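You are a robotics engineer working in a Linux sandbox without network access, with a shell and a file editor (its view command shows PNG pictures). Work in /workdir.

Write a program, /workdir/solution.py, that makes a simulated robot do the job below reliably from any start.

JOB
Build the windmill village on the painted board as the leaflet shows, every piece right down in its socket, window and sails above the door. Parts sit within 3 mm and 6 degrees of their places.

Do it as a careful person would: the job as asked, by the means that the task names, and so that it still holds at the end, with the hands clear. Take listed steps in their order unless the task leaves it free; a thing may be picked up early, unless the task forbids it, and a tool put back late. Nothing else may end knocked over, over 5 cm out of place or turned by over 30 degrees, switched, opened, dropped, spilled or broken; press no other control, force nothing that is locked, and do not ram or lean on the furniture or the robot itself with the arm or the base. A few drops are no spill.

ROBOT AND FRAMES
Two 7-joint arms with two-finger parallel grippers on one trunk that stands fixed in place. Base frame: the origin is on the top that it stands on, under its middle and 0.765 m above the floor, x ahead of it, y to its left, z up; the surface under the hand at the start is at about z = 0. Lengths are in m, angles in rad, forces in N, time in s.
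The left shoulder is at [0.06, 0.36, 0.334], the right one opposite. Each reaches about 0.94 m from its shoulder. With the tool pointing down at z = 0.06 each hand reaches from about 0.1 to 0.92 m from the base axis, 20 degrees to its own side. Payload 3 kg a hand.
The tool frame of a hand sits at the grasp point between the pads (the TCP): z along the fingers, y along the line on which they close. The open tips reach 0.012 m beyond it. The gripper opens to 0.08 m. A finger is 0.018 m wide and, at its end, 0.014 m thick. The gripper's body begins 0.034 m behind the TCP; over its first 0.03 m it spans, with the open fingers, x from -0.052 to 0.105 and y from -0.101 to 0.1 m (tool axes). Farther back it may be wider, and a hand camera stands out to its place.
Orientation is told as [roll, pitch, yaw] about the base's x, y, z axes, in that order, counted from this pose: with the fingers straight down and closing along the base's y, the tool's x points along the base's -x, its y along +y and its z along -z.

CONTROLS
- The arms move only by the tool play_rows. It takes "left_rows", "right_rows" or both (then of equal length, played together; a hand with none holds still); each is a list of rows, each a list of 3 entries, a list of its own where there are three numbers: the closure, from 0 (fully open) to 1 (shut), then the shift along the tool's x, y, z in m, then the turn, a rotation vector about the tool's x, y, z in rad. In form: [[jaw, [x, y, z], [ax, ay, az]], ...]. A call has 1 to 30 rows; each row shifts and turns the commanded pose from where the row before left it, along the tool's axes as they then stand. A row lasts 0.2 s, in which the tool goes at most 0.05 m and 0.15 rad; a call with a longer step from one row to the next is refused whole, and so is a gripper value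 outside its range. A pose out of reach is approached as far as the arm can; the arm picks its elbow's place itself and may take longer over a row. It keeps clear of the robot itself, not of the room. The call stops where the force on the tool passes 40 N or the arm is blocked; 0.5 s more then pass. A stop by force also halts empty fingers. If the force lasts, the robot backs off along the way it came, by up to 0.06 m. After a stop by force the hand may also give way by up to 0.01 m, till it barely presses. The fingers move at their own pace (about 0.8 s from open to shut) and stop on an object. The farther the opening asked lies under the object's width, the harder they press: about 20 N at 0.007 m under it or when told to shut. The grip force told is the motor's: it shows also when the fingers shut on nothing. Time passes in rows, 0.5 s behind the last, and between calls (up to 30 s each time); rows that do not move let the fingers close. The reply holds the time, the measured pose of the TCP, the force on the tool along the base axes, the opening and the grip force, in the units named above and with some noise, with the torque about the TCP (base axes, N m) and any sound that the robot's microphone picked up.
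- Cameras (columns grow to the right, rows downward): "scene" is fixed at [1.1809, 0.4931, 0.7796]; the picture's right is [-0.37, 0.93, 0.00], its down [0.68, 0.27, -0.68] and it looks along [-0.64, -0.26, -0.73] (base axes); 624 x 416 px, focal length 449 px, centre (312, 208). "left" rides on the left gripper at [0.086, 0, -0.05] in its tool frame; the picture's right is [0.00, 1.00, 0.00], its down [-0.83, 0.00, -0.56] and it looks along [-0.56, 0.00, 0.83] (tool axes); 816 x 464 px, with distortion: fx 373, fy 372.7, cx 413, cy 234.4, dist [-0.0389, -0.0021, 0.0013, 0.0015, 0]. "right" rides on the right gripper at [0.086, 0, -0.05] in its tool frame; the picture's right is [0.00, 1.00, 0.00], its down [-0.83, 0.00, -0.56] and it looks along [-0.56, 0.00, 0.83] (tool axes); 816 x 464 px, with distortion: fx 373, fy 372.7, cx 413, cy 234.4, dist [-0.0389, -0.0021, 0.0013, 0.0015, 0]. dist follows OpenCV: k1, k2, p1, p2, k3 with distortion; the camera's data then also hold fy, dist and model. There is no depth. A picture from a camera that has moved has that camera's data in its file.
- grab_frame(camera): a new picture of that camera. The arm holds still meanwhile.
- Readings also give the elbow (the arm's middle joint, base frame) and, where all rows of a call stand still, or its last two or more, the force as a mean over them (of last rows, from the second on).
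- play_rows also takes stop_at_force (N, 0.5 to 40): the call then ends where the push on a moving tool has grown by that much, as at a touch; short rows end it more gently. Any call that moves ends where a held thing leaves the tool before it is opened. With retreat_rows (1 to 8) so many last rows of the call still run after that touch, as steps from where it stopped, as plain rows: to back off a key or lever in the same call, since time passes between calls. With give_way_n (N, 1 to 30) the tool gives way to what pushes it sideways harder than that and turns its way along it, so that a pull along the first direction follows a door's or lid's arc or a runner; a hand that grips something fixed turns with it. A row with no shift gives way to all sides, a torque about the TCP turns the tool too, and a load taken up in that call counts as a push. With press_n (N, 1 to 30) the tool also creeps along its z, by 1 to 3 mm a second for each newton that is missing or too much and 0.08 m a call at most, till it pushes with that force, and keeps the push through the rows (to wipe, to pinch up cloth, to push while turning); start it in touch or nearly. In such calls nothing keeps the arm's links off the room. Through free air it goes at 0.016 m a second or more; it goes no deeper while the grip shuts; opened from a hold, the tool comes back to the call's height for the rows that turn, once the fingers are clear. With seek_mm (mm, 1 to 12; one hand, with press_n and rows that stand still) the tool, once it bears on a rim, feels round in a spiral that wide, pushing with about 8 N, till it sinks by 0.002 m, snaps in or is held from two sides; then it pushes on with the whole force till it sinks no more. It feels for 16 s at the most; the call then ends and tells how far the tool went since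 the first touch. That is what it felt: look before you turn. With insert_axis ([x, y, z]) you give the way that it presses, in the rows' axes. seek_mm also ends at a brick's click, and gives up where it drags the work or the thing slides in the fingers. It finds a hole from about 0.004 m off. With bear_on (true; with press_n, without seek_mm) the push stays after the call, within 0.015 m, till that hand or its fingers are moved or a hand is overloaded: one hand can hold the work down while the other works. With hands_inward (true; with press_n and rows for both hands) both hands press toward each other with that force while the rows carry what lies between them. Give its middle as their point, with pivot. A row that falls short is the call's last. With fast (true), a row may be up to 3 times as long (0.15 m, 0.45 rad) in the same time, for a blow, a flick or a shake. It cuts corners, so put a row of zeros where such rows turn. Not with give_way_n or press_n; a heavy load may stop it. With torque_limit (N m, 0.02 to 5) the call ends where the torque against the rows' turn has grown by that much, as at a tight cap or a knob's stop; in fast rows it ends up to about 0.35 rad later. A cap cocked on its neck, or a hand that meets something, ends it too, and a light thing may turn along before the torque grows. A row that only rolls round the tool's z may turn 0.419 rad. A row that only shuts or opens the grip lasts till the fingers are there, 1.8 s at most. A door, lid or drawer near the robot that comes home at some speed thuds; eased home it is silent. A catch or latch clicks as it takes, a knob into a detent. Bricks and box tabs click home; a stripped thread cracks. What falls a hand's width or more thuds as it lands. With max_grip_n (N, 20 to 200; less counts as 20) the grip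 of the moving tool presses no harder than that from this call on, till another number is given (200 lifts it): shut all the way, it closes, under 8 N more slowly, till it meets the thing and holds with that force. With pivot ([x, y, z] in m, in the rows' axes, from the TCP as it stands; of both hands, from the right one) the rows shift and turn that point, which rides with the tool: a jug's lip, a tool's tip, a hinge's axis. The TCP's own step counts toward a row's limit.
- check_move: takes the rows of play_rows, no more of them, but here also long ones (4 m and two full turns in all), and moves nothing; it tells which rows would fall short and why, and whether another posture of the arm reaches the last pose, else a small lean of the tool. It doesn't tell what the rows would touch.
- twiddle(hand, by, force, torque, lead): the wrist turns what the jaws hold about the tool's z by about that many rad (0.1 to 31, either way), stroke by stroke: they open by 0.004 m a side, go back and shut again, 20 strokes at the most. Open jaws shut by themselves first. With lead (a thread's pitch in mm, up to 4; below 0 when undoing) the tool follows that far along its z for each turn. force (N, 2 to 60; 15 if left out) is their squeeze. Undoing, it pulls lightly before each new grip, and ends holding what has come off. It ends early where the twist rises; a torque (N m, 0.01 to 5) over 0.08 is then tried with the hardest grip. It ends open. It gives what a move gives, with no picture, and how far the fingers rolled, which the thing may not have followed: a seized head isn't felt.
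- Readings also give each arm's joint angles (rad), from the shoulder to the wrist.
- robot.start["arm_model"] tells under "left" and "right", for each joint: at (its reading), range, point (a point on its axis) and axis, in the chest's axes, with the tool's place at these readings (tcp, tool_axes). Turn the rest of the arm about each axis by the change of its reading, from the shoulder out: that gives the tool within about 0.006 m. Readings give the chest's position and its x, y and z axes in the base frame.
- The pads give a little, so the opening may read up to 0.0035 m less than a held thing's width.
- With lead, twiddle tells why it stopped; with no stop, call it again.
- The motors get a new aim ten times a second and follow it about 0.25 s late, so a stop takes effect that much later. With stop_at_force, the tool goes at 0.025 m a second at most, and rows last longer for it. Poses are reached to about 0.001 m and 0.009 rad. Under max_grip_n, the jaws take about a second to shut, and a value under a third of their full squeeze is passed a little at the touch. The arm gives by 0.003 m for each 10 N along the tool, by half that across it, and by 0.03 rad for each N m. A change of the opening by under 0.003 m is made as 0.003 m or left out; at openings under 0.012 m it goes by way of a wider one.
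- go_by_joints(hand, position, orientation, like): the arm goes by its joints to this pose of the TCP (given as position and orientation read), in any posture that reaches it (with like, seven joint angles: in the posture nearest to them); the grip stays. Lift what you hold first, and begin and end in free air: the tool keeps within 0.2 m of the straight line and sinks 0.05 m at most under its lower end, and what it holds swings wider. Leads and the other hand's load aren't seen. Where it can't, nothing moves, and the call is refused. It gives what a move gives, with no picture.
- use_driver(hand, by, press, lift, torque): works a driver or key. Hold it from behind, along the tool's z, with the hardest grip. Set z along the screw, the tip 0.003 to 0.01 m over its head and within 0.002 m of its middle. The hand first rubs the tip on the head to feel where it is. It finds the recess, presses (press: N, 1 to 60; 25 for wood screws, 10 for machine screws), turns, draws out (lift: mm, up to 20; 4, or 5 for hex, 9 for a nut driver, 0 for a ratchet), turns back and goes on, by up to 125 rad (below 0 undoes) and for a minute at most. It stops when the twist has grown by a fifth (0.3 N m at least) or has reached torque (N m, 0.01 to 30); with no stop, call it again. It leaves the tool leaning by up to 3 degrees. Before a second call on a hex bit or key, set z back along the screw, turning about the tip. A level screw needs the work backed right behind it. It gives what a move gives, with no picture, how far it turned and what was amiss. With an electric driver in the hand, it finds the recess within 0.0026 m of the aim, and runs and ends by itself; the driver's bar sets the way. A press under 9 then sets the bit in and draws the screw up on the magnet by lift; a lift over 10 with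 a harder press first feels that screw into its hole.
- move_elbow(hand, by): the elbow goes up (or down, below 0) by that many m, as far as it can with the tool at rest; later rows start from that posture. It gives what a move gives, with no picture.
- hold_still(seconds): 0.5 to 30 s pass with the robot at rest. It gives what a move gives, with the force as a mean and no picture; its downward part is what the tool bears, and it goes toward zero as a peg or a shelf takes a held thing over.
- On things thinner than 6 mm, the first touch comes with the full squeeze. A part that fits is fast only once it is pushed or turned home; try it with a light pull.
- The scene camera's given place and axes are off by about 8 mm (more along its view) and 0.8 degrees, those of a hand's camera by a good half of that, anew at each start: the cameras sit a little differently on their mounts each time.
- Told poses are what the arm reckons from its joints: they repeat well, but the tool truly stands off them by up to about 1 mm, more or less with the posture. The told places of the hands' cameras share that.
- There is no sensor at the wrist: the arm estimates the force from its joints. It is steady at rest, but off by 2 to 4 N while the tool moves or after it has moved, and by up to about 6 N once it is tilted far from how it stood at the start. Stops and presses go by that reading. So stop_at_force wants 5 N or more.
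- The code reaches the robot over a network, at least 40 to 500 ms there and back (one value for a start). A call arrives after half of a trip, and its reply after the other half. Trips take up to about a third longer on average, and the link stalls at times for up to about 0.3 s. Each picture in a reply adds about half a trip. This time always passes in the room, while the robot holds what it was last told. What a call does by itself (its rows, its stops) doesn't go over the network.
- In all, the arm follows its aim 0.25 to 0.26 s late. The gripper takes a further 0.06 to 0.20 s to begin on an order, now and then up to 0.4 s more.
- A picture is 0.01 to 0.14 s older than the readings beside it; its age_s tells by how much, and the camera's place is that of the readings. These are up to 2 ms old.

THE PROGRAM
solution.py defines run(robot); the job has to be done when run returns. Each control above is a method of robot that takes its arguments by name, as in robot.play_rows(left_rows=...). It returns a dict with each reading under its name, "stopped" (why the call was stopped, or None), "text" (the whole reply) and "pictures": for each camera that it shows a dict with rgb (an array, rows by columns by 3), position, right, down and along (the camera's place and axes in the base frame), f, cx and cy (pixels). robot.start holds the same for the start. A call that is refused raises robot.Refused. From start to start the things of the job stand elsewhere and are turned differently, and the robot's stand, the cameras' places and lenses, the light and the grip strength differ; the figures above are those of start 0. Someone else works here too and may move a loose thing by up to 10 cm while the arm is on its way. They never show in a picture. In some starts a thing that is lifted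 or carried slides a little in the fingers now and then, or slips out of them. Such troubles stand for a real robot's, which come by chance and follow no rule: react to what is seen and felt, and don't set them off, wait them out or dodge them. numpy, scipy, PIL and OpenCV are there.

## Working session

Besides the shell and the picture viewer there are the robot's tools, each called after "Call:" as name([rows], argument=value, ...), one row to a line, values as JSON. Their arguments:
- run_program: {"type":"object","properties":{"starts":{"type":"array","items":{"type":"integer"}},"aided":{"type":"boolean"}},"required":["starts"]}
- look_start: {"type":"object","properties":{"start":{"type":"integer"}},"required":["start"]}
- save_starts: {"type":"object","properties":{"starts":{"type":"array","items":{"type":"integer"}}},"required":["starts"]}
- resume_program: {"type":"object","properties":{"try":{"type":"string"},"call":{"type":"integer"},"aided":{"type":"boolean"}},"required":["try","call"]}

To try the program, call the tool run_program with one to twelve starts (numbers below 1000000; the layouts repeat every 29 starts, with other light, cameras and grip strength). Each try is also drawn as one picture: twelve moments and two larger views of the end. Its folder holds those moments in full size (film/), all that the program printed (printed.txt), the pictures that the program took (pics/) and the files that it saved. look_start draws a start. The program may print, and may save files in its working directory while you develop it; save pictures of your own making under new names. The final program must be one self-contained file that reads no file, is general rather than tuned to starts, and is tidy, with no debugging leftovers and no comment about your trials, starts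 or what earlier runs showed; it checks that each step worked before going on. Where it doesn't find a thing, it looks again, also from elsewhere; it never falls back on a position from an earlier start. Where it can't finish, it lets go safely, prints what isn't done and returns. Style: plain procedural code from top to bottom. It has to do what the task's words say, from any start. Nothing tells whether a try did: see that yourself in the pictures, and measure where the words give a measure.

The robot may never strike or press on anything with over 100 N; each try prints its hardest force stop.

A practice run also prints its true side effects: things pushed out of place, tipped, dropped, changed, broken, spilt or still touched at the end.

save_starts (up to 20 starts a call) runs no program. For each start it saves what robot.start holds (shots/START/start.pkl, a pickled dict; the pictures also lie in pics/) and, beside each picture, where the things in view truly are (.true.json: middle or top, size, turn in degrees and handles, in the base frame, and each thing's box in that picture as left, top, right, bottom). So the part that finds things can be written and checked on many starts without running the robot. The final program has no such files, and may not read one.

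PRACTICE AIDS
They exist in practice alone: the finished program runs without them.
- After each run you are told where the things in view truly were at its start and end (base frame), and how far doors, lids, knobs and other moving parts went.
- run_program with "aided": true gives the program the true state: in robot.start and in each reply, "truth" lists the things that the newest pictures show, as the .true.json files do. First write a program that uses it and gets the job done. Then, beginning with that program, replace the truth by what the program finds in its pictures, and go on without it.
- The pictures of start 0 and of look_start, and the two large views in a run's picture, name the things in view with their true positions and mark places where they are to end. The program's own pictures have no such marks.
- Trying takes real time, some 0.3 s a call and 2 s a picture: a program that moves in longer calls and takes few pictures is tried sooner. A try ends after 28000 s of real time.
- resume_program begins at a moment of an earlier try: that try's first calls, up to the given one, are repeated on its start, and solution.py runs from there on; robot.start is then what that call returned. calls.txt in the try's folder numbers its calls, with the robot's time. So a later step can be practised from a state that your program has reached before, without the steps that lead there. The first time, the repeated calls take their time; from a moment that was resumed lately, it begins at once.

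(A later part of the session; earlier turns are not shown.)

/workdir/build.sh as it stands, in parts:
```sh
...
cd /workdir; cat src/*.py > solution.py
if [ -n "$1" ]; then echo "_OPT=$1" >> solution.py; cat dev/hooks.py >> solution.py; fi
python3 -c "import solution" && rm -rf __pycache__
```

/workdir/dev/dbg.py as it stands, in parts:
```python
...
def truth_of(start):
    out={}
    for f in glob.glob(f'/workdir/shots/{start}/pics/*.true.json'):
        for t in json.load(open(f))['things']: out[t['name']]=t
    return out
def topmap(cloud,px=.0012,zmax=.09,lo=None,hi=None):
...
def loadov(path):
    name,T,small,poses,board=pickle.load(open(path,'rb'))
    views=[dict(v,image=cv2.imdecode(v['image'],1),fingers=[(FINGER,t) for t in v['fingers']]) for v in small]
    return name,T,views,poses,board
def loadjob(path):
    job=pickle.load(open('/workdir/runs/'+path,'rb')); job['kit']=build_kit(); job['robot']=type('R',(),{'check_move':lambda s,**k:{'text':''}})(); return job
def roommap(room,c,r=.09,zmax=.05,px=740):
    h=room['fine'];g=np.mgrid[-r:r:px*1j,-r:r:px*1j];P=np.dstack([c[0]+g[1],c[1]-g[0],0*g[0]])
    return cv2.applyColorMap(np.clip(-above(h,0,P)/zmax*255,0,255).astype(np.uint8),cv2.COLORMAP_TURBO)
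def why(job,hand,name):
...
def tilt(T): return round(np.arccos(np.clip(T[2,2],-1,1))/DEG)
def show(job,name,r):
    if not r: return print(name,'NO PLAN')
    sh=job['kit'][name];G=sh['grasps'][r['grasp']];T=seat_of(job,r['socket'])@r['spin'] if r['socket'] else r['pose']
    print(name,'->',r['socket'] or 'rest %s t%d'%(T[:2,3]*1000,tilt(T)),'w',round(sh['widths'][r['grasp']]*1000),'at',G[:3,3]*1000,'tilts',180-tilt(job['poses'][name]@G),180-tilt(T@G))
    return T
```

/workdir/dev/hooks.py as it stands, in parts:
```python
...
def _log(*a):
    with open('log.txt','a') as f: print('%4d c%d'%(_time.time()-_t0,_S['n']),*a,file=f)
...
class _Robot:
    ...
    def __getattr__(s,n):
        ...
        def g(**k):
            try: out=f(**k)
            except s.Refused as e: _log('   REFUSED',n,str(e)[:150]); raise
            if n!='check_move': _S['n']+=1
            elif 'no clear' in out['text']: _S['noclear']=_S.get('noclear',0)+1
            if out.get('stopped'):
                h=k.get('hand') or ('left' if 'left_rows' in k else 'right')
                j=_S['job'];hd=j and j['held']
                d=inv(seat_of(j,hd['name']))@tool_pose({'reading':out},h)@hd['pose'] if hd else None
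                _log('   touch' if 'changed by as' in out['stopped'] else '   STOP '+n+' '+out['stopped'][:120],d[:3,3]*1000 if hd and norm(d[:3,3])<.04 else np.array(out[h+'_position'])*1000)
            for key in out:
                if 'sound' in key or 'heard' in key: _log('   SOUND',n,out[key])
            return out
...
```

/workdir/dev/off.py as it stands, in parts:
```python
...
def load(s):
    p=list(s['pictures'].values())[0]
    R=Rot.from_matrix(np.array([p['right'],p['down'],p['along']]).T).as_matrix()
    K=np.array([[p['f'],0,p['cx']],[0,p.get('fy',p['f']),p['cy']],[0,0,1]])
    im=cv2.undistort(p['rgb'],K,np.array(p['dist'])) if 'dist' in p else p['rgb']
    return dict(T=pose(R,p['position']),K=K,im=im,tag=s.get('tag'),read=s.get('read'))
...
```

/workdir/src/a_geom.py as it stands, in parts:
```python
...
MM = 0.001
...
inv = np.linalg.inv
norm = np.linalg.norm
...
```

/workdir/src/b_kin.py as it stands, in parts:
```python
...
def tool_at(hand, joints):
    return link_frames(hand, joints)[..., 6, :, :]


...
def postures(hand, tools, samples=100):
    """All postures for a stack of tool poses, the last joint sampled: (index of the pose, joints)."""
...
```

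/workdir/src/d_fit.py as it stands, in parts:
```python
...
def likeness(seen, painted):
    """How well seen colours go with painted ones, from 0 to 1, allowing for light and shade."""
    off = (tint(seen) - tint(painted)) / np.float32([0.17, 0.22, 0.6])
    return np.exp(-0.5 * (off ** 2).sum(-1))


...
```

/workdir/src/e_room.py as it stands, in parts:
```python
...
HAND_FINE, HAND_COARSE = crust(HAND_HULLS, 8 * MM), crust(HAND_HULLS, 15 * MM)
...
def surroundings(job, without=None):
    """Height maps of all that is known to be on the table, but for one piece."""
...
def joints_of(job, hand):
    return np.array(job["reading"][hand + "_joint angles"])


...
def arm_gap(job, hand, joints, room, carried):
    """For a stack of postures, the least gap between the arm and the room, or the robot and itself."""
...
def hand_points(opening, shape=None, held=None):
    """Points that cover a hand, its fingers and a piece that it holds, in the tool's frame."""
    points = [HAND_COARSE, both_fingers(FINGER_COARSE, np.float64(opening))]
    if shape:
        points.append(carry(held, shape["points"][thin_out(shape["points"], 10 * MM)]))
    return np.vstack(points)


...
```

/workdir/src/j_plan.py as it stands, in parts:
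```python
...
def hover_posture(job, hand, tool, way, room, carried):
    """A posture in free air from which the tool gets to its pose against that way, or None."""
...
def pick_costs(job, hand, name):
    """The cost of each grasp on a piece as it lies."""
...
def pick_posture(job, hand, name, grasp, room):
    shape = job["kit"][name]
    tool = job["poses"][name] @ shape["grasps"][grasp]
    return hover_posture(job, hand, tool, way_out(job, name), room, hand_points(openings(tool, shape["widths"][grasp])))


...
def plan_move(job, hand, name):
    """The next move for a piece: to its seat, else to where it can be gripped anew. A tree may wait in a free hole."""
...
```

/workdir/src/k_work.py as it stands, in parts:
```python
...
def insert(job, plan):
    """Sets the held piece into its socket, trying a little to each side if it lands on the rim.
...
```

```bash
cd /workdir && cat runs/019_start36/log.txt | cut -c1-170
```

```text
  56 c32 == tower foot
  96 c59 calibrate right True 1.0 1.1 -0.6 -0.2 -0.4 0.3 board 591.7 -150.6 19.9 0.0 0.0 91.5
 281 c176 calibrate left True 0.5 -1.8 -0.2 0.3 -0.1 -0.3 board 591.7 -150.6 19.9 0.0 0.0 91.5
 384 c221 recognise 9 scans; missing []
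 426 c234  look r tower foot True 0.83 3 mid [ 706.5 -346.6   39. ] tilt 0  
 427 c234   plan r tower foot w 55 at [ 0.  0. 47.] tilts 0 0
 491 c279    touch [-0.3 -0.7  0.8]
 494 c281    release at -0.1 -0.6 0.8 0.5 0.0 -0.3
 506 c290  look r tower foot True 0.86 2 mid [ 558.4 -196.7   41.2] tilt 0  err 0.2 -0.1 0.4
 506 c290 == tower top
 519 c297  look r tower top True 0.85 2 mid [ 811.4 -416.7   34.1] tilt 0  
 521 c297   plan r tower top w 53 at [ 0.  0. 39.] tilts 8 8
 563 c322    touch [ 0.3 -0.3  0.4]
 566 c324    release at 0.1 -0.2 0.6 -0.2 0.2 0.2
 579 c333  look r tower top True 0.84 2 mid [ 553.6 -196.5   88.1] tilt 0  err 0.5 0.1 0.4
 579 c333 == mill roof
 589 c339  look r mill roof True 0.85 2 mid [ 862.  -217.8   27.6] tilt 0  
 589 c339   plan r mill roof w 57 at [ 3.  -3.  20.9] tilts 30 30
 652 c374    touch [1.  0.4 0.1]
 657 c376    release at 0.5 0.3 0.3 0.7 0.5 0.0
 672 c386  look r mill roof True 0.86 2 mid [ 556.6 -195.7  131.7] tilt 1  err 0.8 0.4 1.2
 672 c386 == tall cypress
 683 c393  look r tall cypress True 0.84 2 mid [582.8  67.9  71.8] tilt 7  
 685 c393   plan r tall cypress w 21 at [-0.2  0.3 95. ] tilts 1 8
 734 c422    touch [ 1.3  0.6 -0.2]
 768 c447    release at -0.2 0.1 1.4 -0.0 0.0 -74.7
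 785 c458  look r tall cypress True 0.84 2 mid [ 523.5 -131.4   73.9] tilt 0  err 0.3 0.0 0.3
 785 c458 == short cypress
 793 c464  look r short cypress True 0.82 2 mid [ 773.1 -264.5   14. ] tilt 95  
 794 c464   NO PLAN right short cypress
 812 c475  look l short cypress True 0.83 2 mid [ 773.6 -264.3   12.6] tilt 95  
 813 c475   NO PLAN left short cypress
 864 c509 recognise 2 scans; missing []
 876 c515  look r short cypress True 0.85 2 mid [ 773.3 -265.    13.8] tilt 95  
 877 c515   plan r rest [ 530.5 -314.5] t98 w 26 at [ 7.9 -2.1 37.8] tilts 13 7
 927 c549  look r short cypress True 0.85 2 mid [ 495.7 -337.5   12.4] tilt 95  
 928 c549   plan r rest [ 530.7 -314.3] t98 w 26 at [ 5.6 -1.5 38.4] tilts 10 8
 966 c577  look r short cypress True 0.84 2 mid [ 495.3 -334.4   13.2] tilt 96  
 967 c577   plan r rest [ 530.7 -314.3] t98 w 26 at [ 5.6 -1.5 38.4] tilts 9 8
1010 c609  look r short cypress True 0.83 2 mid [ 495.6 -334.7   13.3] tilt 96  
1012 c609   plan r rest [ 530.7 -314.3] t98 w 26 at [ 5.6 -1.5 38.4] tilts 9 8
1055 c640  look r short cypress True 0.83 2 mid [ 495.1 -335.2   13.2] tilt 95  
1056 c640   plan r rest [ 530.7 -314.3] t98 w 26 at [ 5.6 -1.5 38.4] tilts 10 8
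1101 c673  look r short cypress True 0.83 2 mid [ 495.1 -335.8   13.2] tilt 95  
1102 c673   plan r rest [ 530.7 -314.3] t98 w 26 at [ 5.6 -1.5 38.4] tilts 10 8
1148 c705  look r short cypress True 0.83 2 mid [ 496.1 -334.5   13.4] tilt 96  
1149 c705   plan r rest [ 530.7 -314.3] t98 w 26 at [ 5.6 -1.5 38.4] tilts 9 8
1168 c719   LAY FAILED
1173 c722    held True skin d 0.5 0.0 3.4 1.6 -13.0 0.3 w 25.2
1192 c734  look r short cypress True 0.83 2 mid [ 499.6 -333.4   13.6] tilt 96  
1193 c734   plan r rest [ 530.7 -314.3] t98 w 26 at [ 5.6 -1.5 38.4] tilts 9 8
1214 c751   LAY FAILED
1239 c766  look r short cypress True 0.83 2 mid [ 495.6 -335.2   13.2] tilt 96  
1240 c766   plan r rest [ 530.7 -314.3] t98 w 26 at [ 5.6 -1.5 38.4] tilts 10 8
1283 c795  look r short cypress True 0.83 2 mid [ 495.9 -335.3   13.3] tilt 95  
1283 c795 GAVE UP short cypress
1283 c795 == tower foot
1296 c802  look r tower foot True 0.85 2 mid [ 558.5 -197.3   40.9] tilt 0  err 0.2 -0.4 0.4
1296 c802 == tower top
1306 c809  look r tower top True 0.88 2 mid [ 553.6 -197.2   87.7] tilt 1  err 0.5 -0.2 1.5
1306 c809 == mill roof
1316 c816  look r mill roof True 0.84 2 mid [ 556.9 -196.2  131.8] tilt 1  err 1.2 1.1 1.2
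1316 c816 == tall cypress
1326 c822  look r tall cypress True 0.85 2 mid [ 523.4 -131.4   73.8] tilt 0  err 0.3 -0.1 0.1
1330 c824 end
```

```bash
cd /workdir && cat > dev/t1.py <<'EOF'
import sys; sys.path.insert(0,'/workdir/dev')
from dbg import *
job=loadjob('019_start30/noplan669.pkl'); why(job,'left','well roof')
a=roommap(surroundings(job),job['poses']['well roof'][:3,3],r=.15,zmax=.06,px=500)
j2=loadjob('019_start36/noplan464.pkl'); why(j2,'right','short cypress')
b=roommap(surroundings(j2),j2['poses']['short cypress'][:3,3],r=.15,zmax=.06,px=500)
_,T,v,_,_=loadov('/workdir/runs/019_start30/ov/0669_look_wellroof.pkl')
_,T,w,_,_=loadov('/workdir/runs/019_start36/ov/0464_look_shortcypress.pkl')
c=np.vstack([cv2.resize(x['image'][:,:,::-1],(440,250)) for x in v[:2]]);d=np.vstack([cv2.resize(x['image'][:,:,::-1],(440,250)) for x in w[:2]])
cv2.imwrite('/workdir/v/a.png',np.vstack([np.hstack([a,c]),np.hstack([b,d])]))
EOF
python3 dev/t1.py; cat src/c_pieces.py
```

```text
w 0.006 clear 261 finger best 10.9 146 closed 169 hand 119 crowd 55 stance 14
w 0.058 clear 500 finger best 14.6 222 closed 256 hand 253 crowd 127 stance 0
spots [[0.55, 0.4], [0.59, 0.4], [0.51, 0.38], [0.57, 0.36], [0.61, 0.36], [0.51, 0.42], [0.49, 0.34], [0.53, 0.34]]
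w 0.023 clear 1056 finger best -10.6 0 closed 0 hand 177 crowd 0 stance 0
w 0.025 clear 1010 finger best -9.4 0 closed 0 hand 186 crowd 0 stance 0
w 0.026000000000000002 clear 938 finger best -7.4 0 closed 0 hand 194 crowd 0 stance 0
spots [[0.5, -0.33], [0.5, -0.37], [0.44, 0.12], [0.42, 0.16], [0.4, 0.12], [0.46, 0.17], [0.42, 0.2], [0.75, -0.17]]
def round_pinches(*rings):
    """Pinches (middle, closing direction, width, cost) all round a piece, from (height, width, cost)."""
    return [((0, 0, z), turns(2, a * DEG) @ X, width, cost) for z, width, cost in rings for a in range(0, 180, 15)]


def grasps_of(pinches):
    """All the ways to hold a piece: the tool's poses in the piece's frame, the widths and the costs."""
    leans = [(turn(Y * a * DEG) @ shift(Z * reach * MM), extra) for a in np.arange(0, 360, 7.5)
             for reach, extra in ((4, 0.1), (0, 0), (-3, 0.1), (-6, 0.4), (-8.5, 1))]
    stack, extras = (np.array(column) for column in zip(*leans))
    grasps = [(pose(np.c_[np.cross(Z, side * across), side * across, -Z], np.array(middle) * MM) @ stack,
               np.full(len(stack), width * MM), cost + extras) for middle, across, width, cost in pinches for side in (1, -1)]
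    return [np.concatenate(column) for column in zip(*grasps)]


UPS = cKDTree(np.vstack([sphere(3000), np.eye(3), -np.eye(3)]))


def tumbling(solids, hull):
    """For each direction that may point up in a piece, its centre's height and the direction it tips over to."""
    bulk = np.array([ConvexHull(body["corners"]).volume for body in solids])
    centre = bulk @ np.array([body["corners"].mean(0) for body in solids]) / bulk.sum()
    heights = ((centre - hull) @ UPS.data.T).max(0)
    near = UPS.query(UPS.data, 19)[1]
    lower = near[np.arange(UPS.n), (heights[near] + 0.1 * MM * (np.arange(19) > 0)).argmin(1)]
    for _ in range(8):
        lower = lower[lower]
    return heights, lower


def comes_to_rest(shape, up):
    return UPS.data[shape["rest"][UPS.query(up)[1]]]


def piece(solids, mouth, alike, pinches, on=None, depth=8.7, mark=None):
    """A piece with what it stands on, its socket's mouth and depth, and in how many turns it looks alike."""
    shape = shape_of(solids)
    mouth = mouth if np.ndim(mouth) == 2 else shift(np.array(mouth) * MM)
    shape.update(on=on, seat=mouth @ shift(-Z * depth * MM), depth=depth * MM, alike=alike, mark=mark,
                 hull=shape["corners"][ConvexHull(shape["corners"]).vertices])
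    shape["ragged"] = any(body["colour"] in (COLOURS["cypress"], COLOURS["olive"]) for body in solids)
    shape["grasps"], shape["widths"], shape["costs"] = grasps_of(pinches)
    shape["heights"], shape["rest"] = tumbling(solids, shape["hull"])
    shape["tippy"] = np.ptp(shape["hull"][shape["hull"][:, 2] < 0.1 * MM, 1]) < 8 * MM
    return shape


TREES = ("tall cypress", "short cypress", "olive tree")


def build_kit():
    """The pieces in the leaflet's order."""
    return {
        "tower foot": piece(tower_foot(), (-45, 40, 0), 1, round_pinches((47, 55, 0), (14, 58, 2)), mark="blue"),
        "tower top": piece(tower_top(), (0, 0, 60), 1, round_pinches((39, 53, 0), (16, 54, 2)), "tower foot", 8, "blue"),
        "mill roof": piece(mill_roof(), (0, 0, 50), 1, round_pinches((13.5, 57, 0)), "tower top", 8, "wood"),
        "tall cypress": piece(cypress(125), (22, 68, 0), ROUND, round_pinches((52, 26, 0), (72, 25, 0.2), (92, 21, 0.5))),
        "short cypress": piece(cypress(85), (-103, 66, 0), ROUND, round_pinches((40, 26, 0), (50, 25, 0.1), (60, 23, 0.5))),
        "olive tree": piece(olive_tree(), (95, 50, 0), ROUND, round_pinches((51, 49, 0), (9, 8, 1))),
        "sail cross": piece(sail_cross(), AXLE_MOUTH, 4, round_pinches((41, 16, 0), (9, 7, 1)), "mill roof", 23),
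        "stone well": piece(stone_well(), (-83, -48, 0), ROUND, round_pinches((28, 34, 0), (8, 32, 2))),
        "well roof": piece(well_roof(), (-83, -48, 0), 2, [((0, 0, 62), X, 58, 0), ((0, 0, 59), Y, 31, 1.5)]
                           + [((0, y, 60), X, 58, 1.5) for y in (-8, 8)] + [((x, 0, 28), X, 6, 4) for x in (-25, 25)]),
        "stone bridge": piece(stone_bridge(), (58, -45, 0), 2,
                              [((0, 0, 25), Y, 24, 0), ((0, 0, 19), X, 60, 1), ((0, 0, 11), X, 60, 1)]),
        "donkey": piece(clay_donkey(), (-11, -50, 0), 1, [((-2.8, 0, 37), Y, 23, 0), ((0, 0, 6), X, 46, 1)]
                        + [((5, 0, 38), turns(2, a * DEG) @ X, 49, 1.5 + abs(a) / 10) for a in (-20, -10, 0, 10, 20)])}
```

View /workdir/v/a.png

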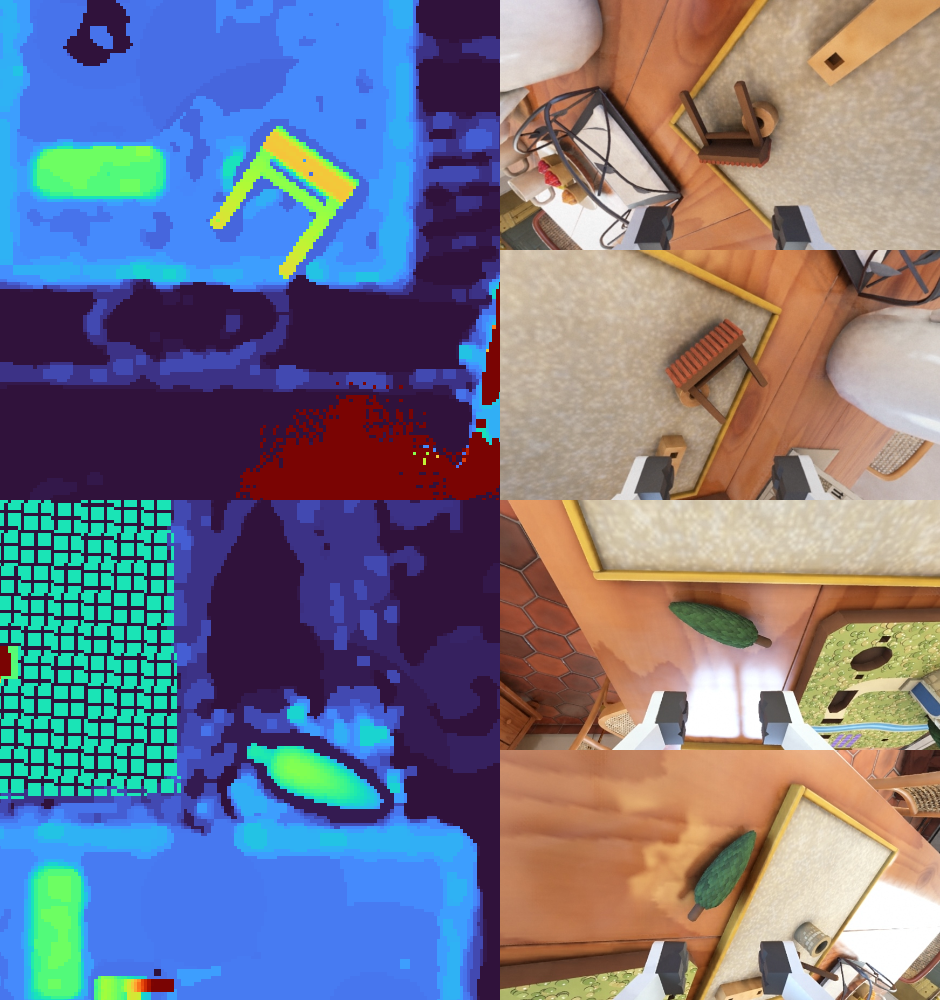

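```bash
cd /workdir && cat src/h_stereo.py; cat > dev/t1.py <<'EOF'
import sys; sys.path.insert(0,'/workdir/dev')
from dbg import *
job=loadjob('019_start30/noplan669.pkl'); name='well roof';hand='left'
sh=job['kit'][name];T=job['poses'][name]
ap=pick_costs(job,hand,name);whole=surroundings(job)
for g in np.flatnonzero(np.isfinite(ap)):
    tool=T@sh['grasps'][g]; i,J=postures(hand,tool[None])
    print(g,tool[:3,3]*1000,180-tilt(tool),len(J),round(arm_gap(job,hand,J,whole,HAND_COARSE).max()*1000),pick_posture(job,hand,name,g,whole) is not None)
t=truth_of(1); print(t['flower bunch'],t['flower jug'])
P=np.vstack([job['tall']]);P=P[norm(P[:,:2]-(.93,0),axis=1)<.25];H=job['hanging']
im=np.full((500,1000,3),255,np.uint8)
for Q,c in((P,(0,0,255)),(H,(255,0,0))):
  for p in Q:
    cv2.circle(im,(int(250+(p[0]-.93)*1000),int(490-p[2]*1000)),1,c,-1);cv2.circle(im,(int(750+p[1]*1000),int(490-p[2]*1000)),1,c,-1)
s=cv2.imread('/workdir/shots/1/pics/000_scene.png')
cv2.imwrite('/workdir/v/a.png',np.vstack([im,cv2.resize(s,(1000,667))]))
EOF
python3 dev/t1.py
```

```text
# ---------------------------------------------------------------- depth from several pictures

def finger_mask(view):
    mask = np.zeros(view["image"].shape[:2], np.uint8)
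    for shape, T in view["fingers"]:
        cv2.fillConvexPoly(mask, cv2.convexHull(project(view, carry(T, shape["corners"]))[0].astype(np.int32)), 1)
    return cv2.dilate(mask, np.ones((15, 15), np.uint8)) > 0


def sweep(views, planes):
    """Coloured points where the other views agree with the first on one of the evenly spaced planes."""
    first = views[0]
    free = [np.pad(~finger_mask(view)[4:-4, 4:-4], 4).astype(np.float32) for view in views]
    logs = [np.log(cv2.GaussianBlur(view["image"].astype(np.float32), (0, 0), 0.7) + 20) for view in views]
    details = [np.dstack([log - cv2.GaussianBlur(log, (0, 0), 2), mask]) * mask[..., None] for log, mask in zip(logs, free)]

    def window(product):
        return cv2.blur(cv2.transform(product, np.float32([[1, 1, 1, 0]])), (5, 5))

    own = window(details[0] ** 2) + 1e-5
    best, choice = np.zeros_like(own), np.zeros(own.shape, int)
    for k, plane in enumerate(planes):
        total, count = 0, 0
        for view, detail in zip(views[1:], details[1:]):
            warped = cv2.warpPerspective(detail, plane_to_image(view, plane) @ inv(plane_to_image(first, plane)),
                                         own.shape[::-1], flags=cv2.WARP_INVERSE_MAP | cv2.INTER_LINEAR)
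            total = total + 2 * window(warped * details[0]) / (own + window(warped * warped))
            count = count + warped[..., 3]
        score = cv2.blur(total / np.maximum(count, 2.6), (3, 3))
        choice[score > best] = k
        best = np.maximum(best, score)
    sure = (best > 0.58) & (choice > 0) & (choice < len(planes) - 1) & (free[0] > 0)
    kept = cv2.filterSpeckles((choice * sure).astype(np.int16), 0, 25, 1)[0]
    rows, columns = np.nonzero(kept)
    ways, eye, hit = rays(first, np.c_[columns, rows]), first["pose"][:3, 3], np.array(planes)[choice[rows, columns]]
    lengths = ((hit[:, :3, 3] - eye) * hit[:, :3, 2]).sum(1) / (ways * hit[:, :3, 2]).sum(1)
    return np.c_[eye + ways * lengths[:, None], first["image"][rows, columns] * first["gain"]]


def cross_of_views(job, hand, room, aside):
    """A picture from where the camera is, and one from a little way to each side."""
    views = [snap(job, hand)]
    middle, joints = job["aim"][hand], joints_of(job, hand)
    for way in (X, Y, -X, -Y):
        tools = np.array([shift(views[0]["pose"][:3, :3] @ way * aside * share) @ middle for share in (1, 0.6, -0.5)])
        free = in_free_air(tools, room, carried_points(job, hand))
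        found = best_posture(job, hand, tools[free], np.array([0, 2, 4])[free], room, joints)
        if found and travel(job, hand, found[1], room):
            views.append(snap(job, hand))
    return views


def off_robot(job, hand, cloud):
    """The part of a cloud that is not the robot itself."""
    own = gap_to_balls(cloud[:, :3], arm_balls(link_frames(hand, joints_of(job, hand))), ARM_BALLS[:, 4])
    return cloud[(gap_to_robot(job, hand, cloud[:, :3]) > 0.008) & (own > 0.06)]


def note_tall_things(job, points):
    """Keeps points of things that stand high over the table, thickened for safety.

    What is higher than the leaflet is taken to spread out from a narrower foot, as flowers do from a jug."""
    points = points[thin_out(points, 6 * MM)]
    points = points[cKDTree(points).query_ball_point(points, 0.02, return_length=True) > 7]
    points = (points[:, None] + box((-0.008, 0, 0.008), (-0.008, 0, 0.008), (0.008,))).reshape(-1, 3)
    points = points[thin_out(points, 4 * MM)]
    job["tall"], crown = points[points[:, 2] <= 0.29], points[points[:, 2] > 0.29]
    if len(crown):
        stems = np.r_[np.median(crown[:, :2], axis=0), 0.15] - crown
        job["tall"] = np.vstack([job["tall"], crown + 0.45 * stems])
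        job["hanging"] = np.vstack([crown] + [crown + share * stems - 0.06 * Z for share in (0, 0.2, 0.35)])


def look_around(job, hand):
    """From high over the board, maps what stands behind and beside it."""
    unknown = box(np.arange(0.2, 1.1, 0.01), np.arange(-0.7, 0.7, 0.01), (0.27,))
    room = surroundings(dict(job, tall=unknown))
    yaw = np.arctan2(job["board"][1, 0], job["board"][0, 0]) / DEG
    clouds = []
    for azimuth in (130, 60):
        ways = [bearing(yaw + azimuth + a, e) for a in (-10, 0, 10) for e in (25, 35)]
        eyes = carry(job["board"], box((0, 0.1), (-0.1, 0), (0.38, 0.44)))
        cameras = np.vstack([camera_poses(eye, ways, (0,)) for eye in eyes])
        if bring_camera(job, hand, cameras, -3 * cameras[:, 2, 2], room):
            views = cross_of_views(job, hand, room, 0.03)
            cloud = sweep(views, [views[0]["pose"] @ shift(Z / nearness) for nearness in np.arange(0.1, 7, 0.06)])[:, :3]
            near = norm(cloud[:, :2] - job["board"][:2, 3], axis=1) < 0.65
            clouds.append(off_robot(job, hand, cloud[near & (cloud[:, 2] > 0.15)]))
    if clouds:
        note_tall_things(job, np.vstack(clouds))
    return bool(clouds)


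def reach_to(hand, point):
    return norm(point[:2] - SHOULDER[hand][:2])


def nearer_hand(point):
    return min(HANDS, key=lambda hand: reach_to(hand, point))


def scan(job, hand, target):
    """Views of the table round a point from above, and the coloured points that they give; or None."""
    room = surroundings(job)
    cameras = camera_poses(target, bearings((60, 70, 80, 90)), (0.3, 0.35))
    costs = 20 * (1 + cameras[:, 2, 2]) + 15 * norm(cameras[:, :3, 3] - target, axis=1)
    if not bring_camera(job, hand, cameras, costs, room):
        return None
    views = cross_of_views(job, hand, room, 0.035)
    height = views[0]["pose"][2, 3]
    cloud = sweep(views, [shift(Z * (height - 1 / nearness))
                          for nearness in np.linspace(1 / (height + 0.012), 1 / (height - 0.14), 130)])
    cloud = cloud[norm(cloud[:, :2] - target[:2], axis=1) < 0.27]
    return views, off_robot(job, hand, cloud[thin_out(cloud[:, :3], 1.5 * MM)])


2558 [845.36 206.29  33.9 ] 28 24 -21 False
2563 [845.77 206.87  34.23] 21 20 -10 False
2564 [845.26 206.16  36.57] 21 20 -13 False
2568 [846.21 207.49  34.45] 13 18 40 False
2569 [845.87 207.03  36.89] 13 18 37 False
2573 [846.65 208.12  34.58] 6 14 24 False
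2574 [846.5  207.93  37.07] 6 14 22 False
2713 [846.65 208.12  34.58] 6 14 24 False
2714 [846.5  207.93  37.07] 6 14 22 False
2718 [846.21 207.49  34.45] 13 17 40 False
2719 [845.87 207.03  36.89] 13 17 37 False
2723 [845.77 206.87  34.23] 21 21 -10 False
2724 [845.26 206.16  36.57] 21 20 -13 False
2728 [845.36 206.29  33.9 ] 28 23 -21 False
{'name': 'flower bunch', 'centre': [0.926, -0.019, 0.254], 'size': [0.321, 0.229, 0.497], 'yaw': 90.0, 'tilt': 0, 'foot_top_z': [0.006, 0.503]} {'name': 'flower jug', 'centre': [0.946, -0.001, 0.101], 'size': [0.179, 0.133, 0.201], 'yaw': 40.0, 'tilt': 0, 'foot_top_z': [0.0, 0.201], 'handles': [[1.005, 0.048, 0.14]], 'box': [3, 358, 159, 483]}
```

View /workdir/v/a.png

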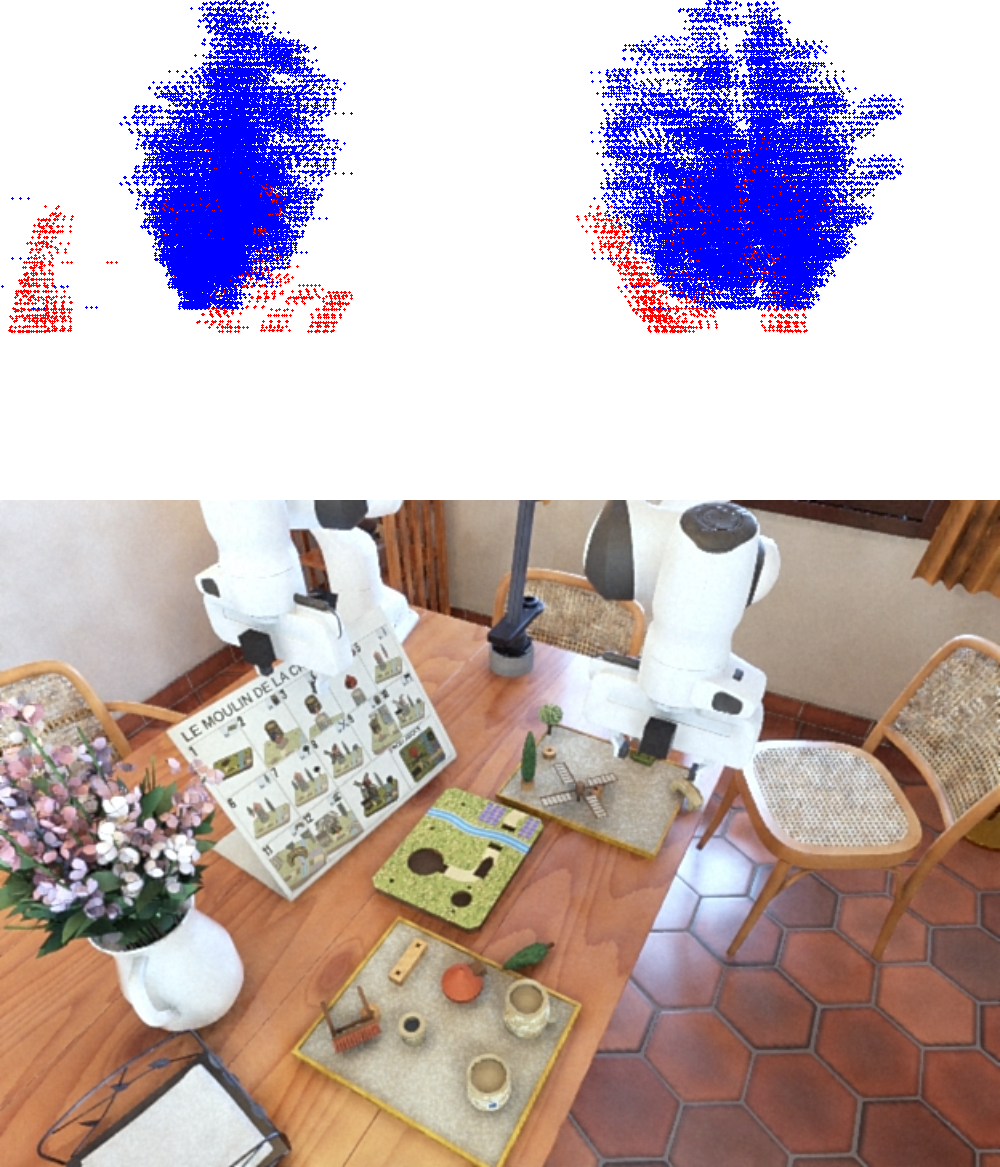

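```bash
cd /workdir && sed -n '/^def well_roof/,$p' src/c_models.py | cut -c1-200 | head -70; grep -n "def turned_up" -A6 src/*.py
```

```text
def well_roof():
    solids = [solid([(x, y, z) for x in (-29, 29) for y, z in ((-15, 55), (15, 55), (15, 60.6), (0, 68.4), (-15, 60.6))], "wood"),
              solid(lathe([(2.8, -22), (2.8, 22)], 10)[:, ::-1] + (0, 0, 45), "bark")]
    for side in (-1, 1):
        leg = np.vstack([box((-3, 3), (-3, 3), (1, 55)), box((-2.2, 2.2), (-2.2, 2.2), (0,))])
        tiles = [(x, side * y, z) for x in (-29, 29) for y, z in ((0, 68.4), (0, 71.5), (16, 63.2), (15, 60.6))]
        solids += [solid(leg + (25 * side, 0, 0), "wood"), solid(tiles, "tile")]
    return solids


def stone_bridge():
    xs = (-30, -18, -16, -12, -6, 0, 6, 12, 16, 18, 30)
    under = {x: 9 + 11 * np.sqrt(max(0, 1 - (x / 18) ** 2)) for x in xs}
    deck = {x: 27 - 9 * (x / 30) ** 2 for x in xs}
    solids = []
    for ends in zip(xs, xs[1:]):
        pier = max(map(abs, ends)) == 30
        solids.append(solid(slab([(x, z) for x in ends for z in (0 if pier else under[x], deck[x])], (-12, 12)), "sand"))
        solids += [solid(slab([(x, deck[x] + rise) for x in ends for rise in (0, 4)], ys), "sand")
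                   for ys in ((-12, -9), (9, 12))]
    return solids


def clay_donkey():
    plinth = [(x, side * y, z) for x, y in ((-23, 9.7), (12, 9.7), (23, 3.8)) for side in (-1, 1) for z in (0, 12)]
    solids = [solid(plinth, "lawn"), solid(egg((-3, 0, 34), (16.2, 7, 7.5)), "grey"),
              solid(egg((13.4, 0, 41.5), (8.5, 4, 4.5), -50), "grey"), solid(egg((21, 0, 45.3), (7.2, 3.8, 4), 25), "grey"),
              solid(egg((26.6, 0, 42.1), (3, 3, 3)), "white")]
    for side in (-1, 1):
        solids += [solid(egg((-2.8, 7 * side, 37.1), (7.6, 4.6, 8)), "white"),
                   solid(egg((16.2, 3 * side, 53.3), (2, 1.3, 5.3), -12), "grey")]
        solids += [solid(lathe([(2, 12), (2, 32)], 10) + (x, 4 * side, 0), "grey") for x in (-12.5, 7.5)]
    return solids


def outside_of(shape, points):
    """For each point and each solid of a shape, how far the point lies beyond the solid's planes."""
    planes = shape["planes"]
    return np.maximum.reduceat(points.astype(np.float32) @ planes[:, :3].T + planes[:, 3], shape["first"], axis=1)


def joined(solids):
    return {"planes": np.vstack([s["planes"] for s in solids]),
            "first": np.cumsum([0] + [len(s["planes"]) for s in solids[:-1]]),
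            "corners": np.vstack([s["corners"] for s in solids])}


def skin_points(body, spacing):
    """Points spread over a solid, each with its normal."""
    a, b, c = body["triangles"].transpose(1, 0, 2)
    face = np.repeat(np.arange(len(a)), np.ceil(2 * norm(np.cross(b - a, c - a), axis=1) / spacing ** 2).astype(int))
    u, v = np.sort(np.random.default_rng(0).random((2, len(face), 1)), axis=0)
    points = u * a[face] + (v - u) * b[face] + (1 - v) * c[face]
    return np.c_[points, body["normals"][face]][thin_out(points, spacing)]


def shape_of(solids):
    """A piece's solids together with samples of their outer skin and of their outer edges."""
    shape = joined(solids)
    skin, rims = [], []
    for k, body in enumerate(solids):
        rim = np.array([np.r_[a + (b - a) * (i + 0.5) / count, unit(b - a), left, right]
                        for a, b, left, right in body["edges"]
                        for count in [round(norm(b - a) / (1.8 * MM))] for i in range(count)])
        for samples, kept in ((skin_points(body, 1.2 * MM), skin), (rim, rims)):
            free = np.delete(outside_of(shape, samples[:, :3]), k, axis=1).min(1) > 0.05 * MM
            kept.append(np.c_[samples[free], np.tile(body["colour"], (free.sum(), 1))])
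    shape["points"], shape["normals"], shape["colours"] = np.hsplit(np.random.default_rng(0).permutation(np.vstack(skin)), 3)
    shape["rims"] = np.vstack(rims).reshape(-1, 5, 3)
    shape["tree"] = cKDTree(shape["points"])
src/a_geom.py:65:def turned_up(up):
src/a_geom.py-66-    """The least turn that makes a direction point up."""
src/a_geom.py-67-    return turn(unit(np.cross(up + 1e-7 * X, Z)) * np.arccos(np.clip(up[2], -1, 1)))
src/a_geom.py-68-
src/a_geom.py-69-
src/a_geom.py-70-def sphere(count):
src/a_geom.py-71-    z, around = np.linspace(-1, 1, 2 * count + 1)[1::2], np.arange(count) * np.pi * (3 - np.sqrt(5))
```

```bash
cd /workdir && sed -n '/^def likeness/,/^def /p' src/d_fit.py; cat > dev/t1.py <<'EOF'
import sys; sys.path.insert(0,'/workdir/dev')
from dbg import *
job,scans=pickle.load(open('/workdir/runs/019_start36/scan221.pkl','rb'))
cloud=np.vstack([c for v,c in scans])
a,b=topmap(cloud,px=.0016,zmax=.04,lo=(.3,-.65),hi=(1.05,.4))
cv2.imwrite('/workdir/v/a.png',np.hstack([a,b]))
EOF
python3 dev/t1.py
```

```text
def likeness(seen, painted):
    """How well seen colours go with painted ones, from 0 to 1, allowing for light and shade."""
    off = (tint(seen) - tint(painted)) / np.float32([0.17, 0.22, 0.6])
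    return np.exp(-0.5 * (off ** 2).sum(-1))


def hidden_by(shape, T, eye, points):
```

View /workdir/v/a.png

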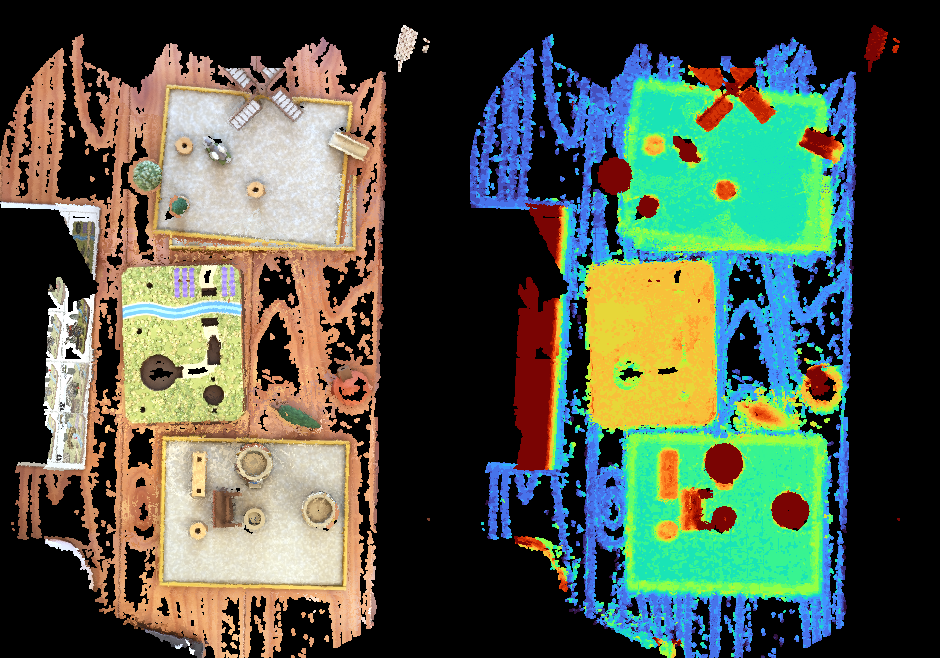

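```bash
cd /workdir && cat > dev/t1.py <<'EOF'
import sys; sys.path.insert(0,'/workdir/dev')
from dbg import *
out=[]
for f,lo,hi in (('019_start36/scan221',(.4,-.65),(1.0,.35)),('019_start30/scan196',(.05,0),(1.05,.6))):
    job,scans=pickle.load(open('/workdir/runs/%s.pkl'%f,'rb'))
    cloud=np.vstack([c for v,c in scans])
    table=np.median(cloud[cloud[:,2]<3*MM,3:],axis=0);print(table)
    m=(likeness(cloud[:,3:],table)>0.35)&(cloud[:,2]<.025)
    cloud[m,2]=0
    a,b=topmap(cloud,px=.0016,zmax=.04,lo=lo,hi=hi)
    out.append(b if b.shape[0]>b.shape[1] else np.rot90(b))
h=min(o.shape[0] for o in out)
cv2.imwrite('/workdir/v/a.png',np.hstack([o[:h] for o in out]))
EOF
python3 dev/t1.py
```

```text
[211.37 144.82 107.15]
[202.22 134.75 100.3 ]
```

View /workdir/v/a.png

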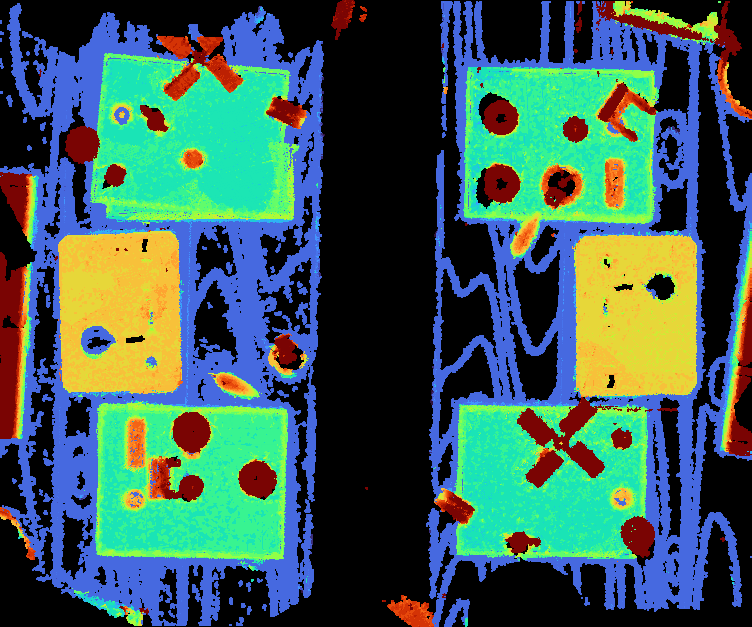

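```bash
cd /workdir && grep -nE "^ *(48[0-9]|51[4-7])[ :.]" runs/019_start30/calls.txt | cut -c1-330 | head -20
```

```text
480:480 675.2 s play_rows
481:481 676.0 s play_rows
482:482 676.9 s play_rows
483:483 677.8 s play_rows
484:484 678.9 s hold_still
485:485 679.1 s grab_frame
486:486 681.0 s play_rows
487:487 682.1 s hold_still
488:488 682.2 s grab_frame
489:489 684.0 s play_rows
514:514 726.5 s grab_frame
515:515 727.5 s play_rows
516:516 730.4 s play_rows
517:517 731.2 s play_rows
```

```bash
cd /workdir && python3 - <<'EOF'
p='dev/hooks.py';s=open(p).read()
s=s.replace("_log('   REFUSED',n,str(e)[:150]); raise","_log('   REFUSED',n,str(e)[:30],*([joints_of(_S['job'],k['hand']).round(2).tolist(),np.round(k['like'],2).tolist()] if 'like' in k and _S['job'] else [])); raise")
open(p,'w').write(s)
EOF
cat > dev/t1.py <<'EOF'
import sys; sys.path.insert(0,'/workdir/dev')
from dbg import *
job=loadjob('019_start30/job455.pkl'); name='olive tree';hand='left'
r=plan_move(job,hand,name); T=show(job,name,r); sh=job['kit'][name];G=sh['grasps'][r['grasp']]
print(r['joints'],(job['poses'][name]@G))
load=hand_points(.049,sh,inv(G));room=surroundings(job,name)
job['reading']=dict(job['reading']);job['reading']['left_joint angles']=r['joints']
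q=hover_posture(job,hand,T@G,Z,room,load);print(q)
J=np.linspace(r['joints'],q,8);print(arm_gap(job,hand,J,room,load)*1000, tool_at(hand,J)[:,:3,3]*1000)
EOF
python3 dev/t1.py
```

```text
olive tree -> olive tree w 49 at [ 0.  0. 51.] tilts 7 7
[ 0.95  0.07 -0.29  2.74 -2.75 -0.39 -2.26] [[-0.82 -0.56 -0.1   0.2 ]
 [-0.55  0.83 -0.08  0.18]
 [ 0.13 -0.01 -0.99  0.06]
 [ 0.    0.    0.    1.  ]]
[0.39 0.23 0.11 2.5  0.18 0.48 0.86]
[ 52.14  79.68  85.45  91.45 -52.94 103.77  93.38  64.24] [[198.33 181.55 109.09]
 [234.14 112.4  106.88]
 [293.29  67.65 110.78]
 [359.41  53.77 115.36]
 [415.87  66.98 115.95]
 [451.    95.06 110.5 ]
 [461.65 121.84 100.51]
 [453.97 133.05  90.87]]
```

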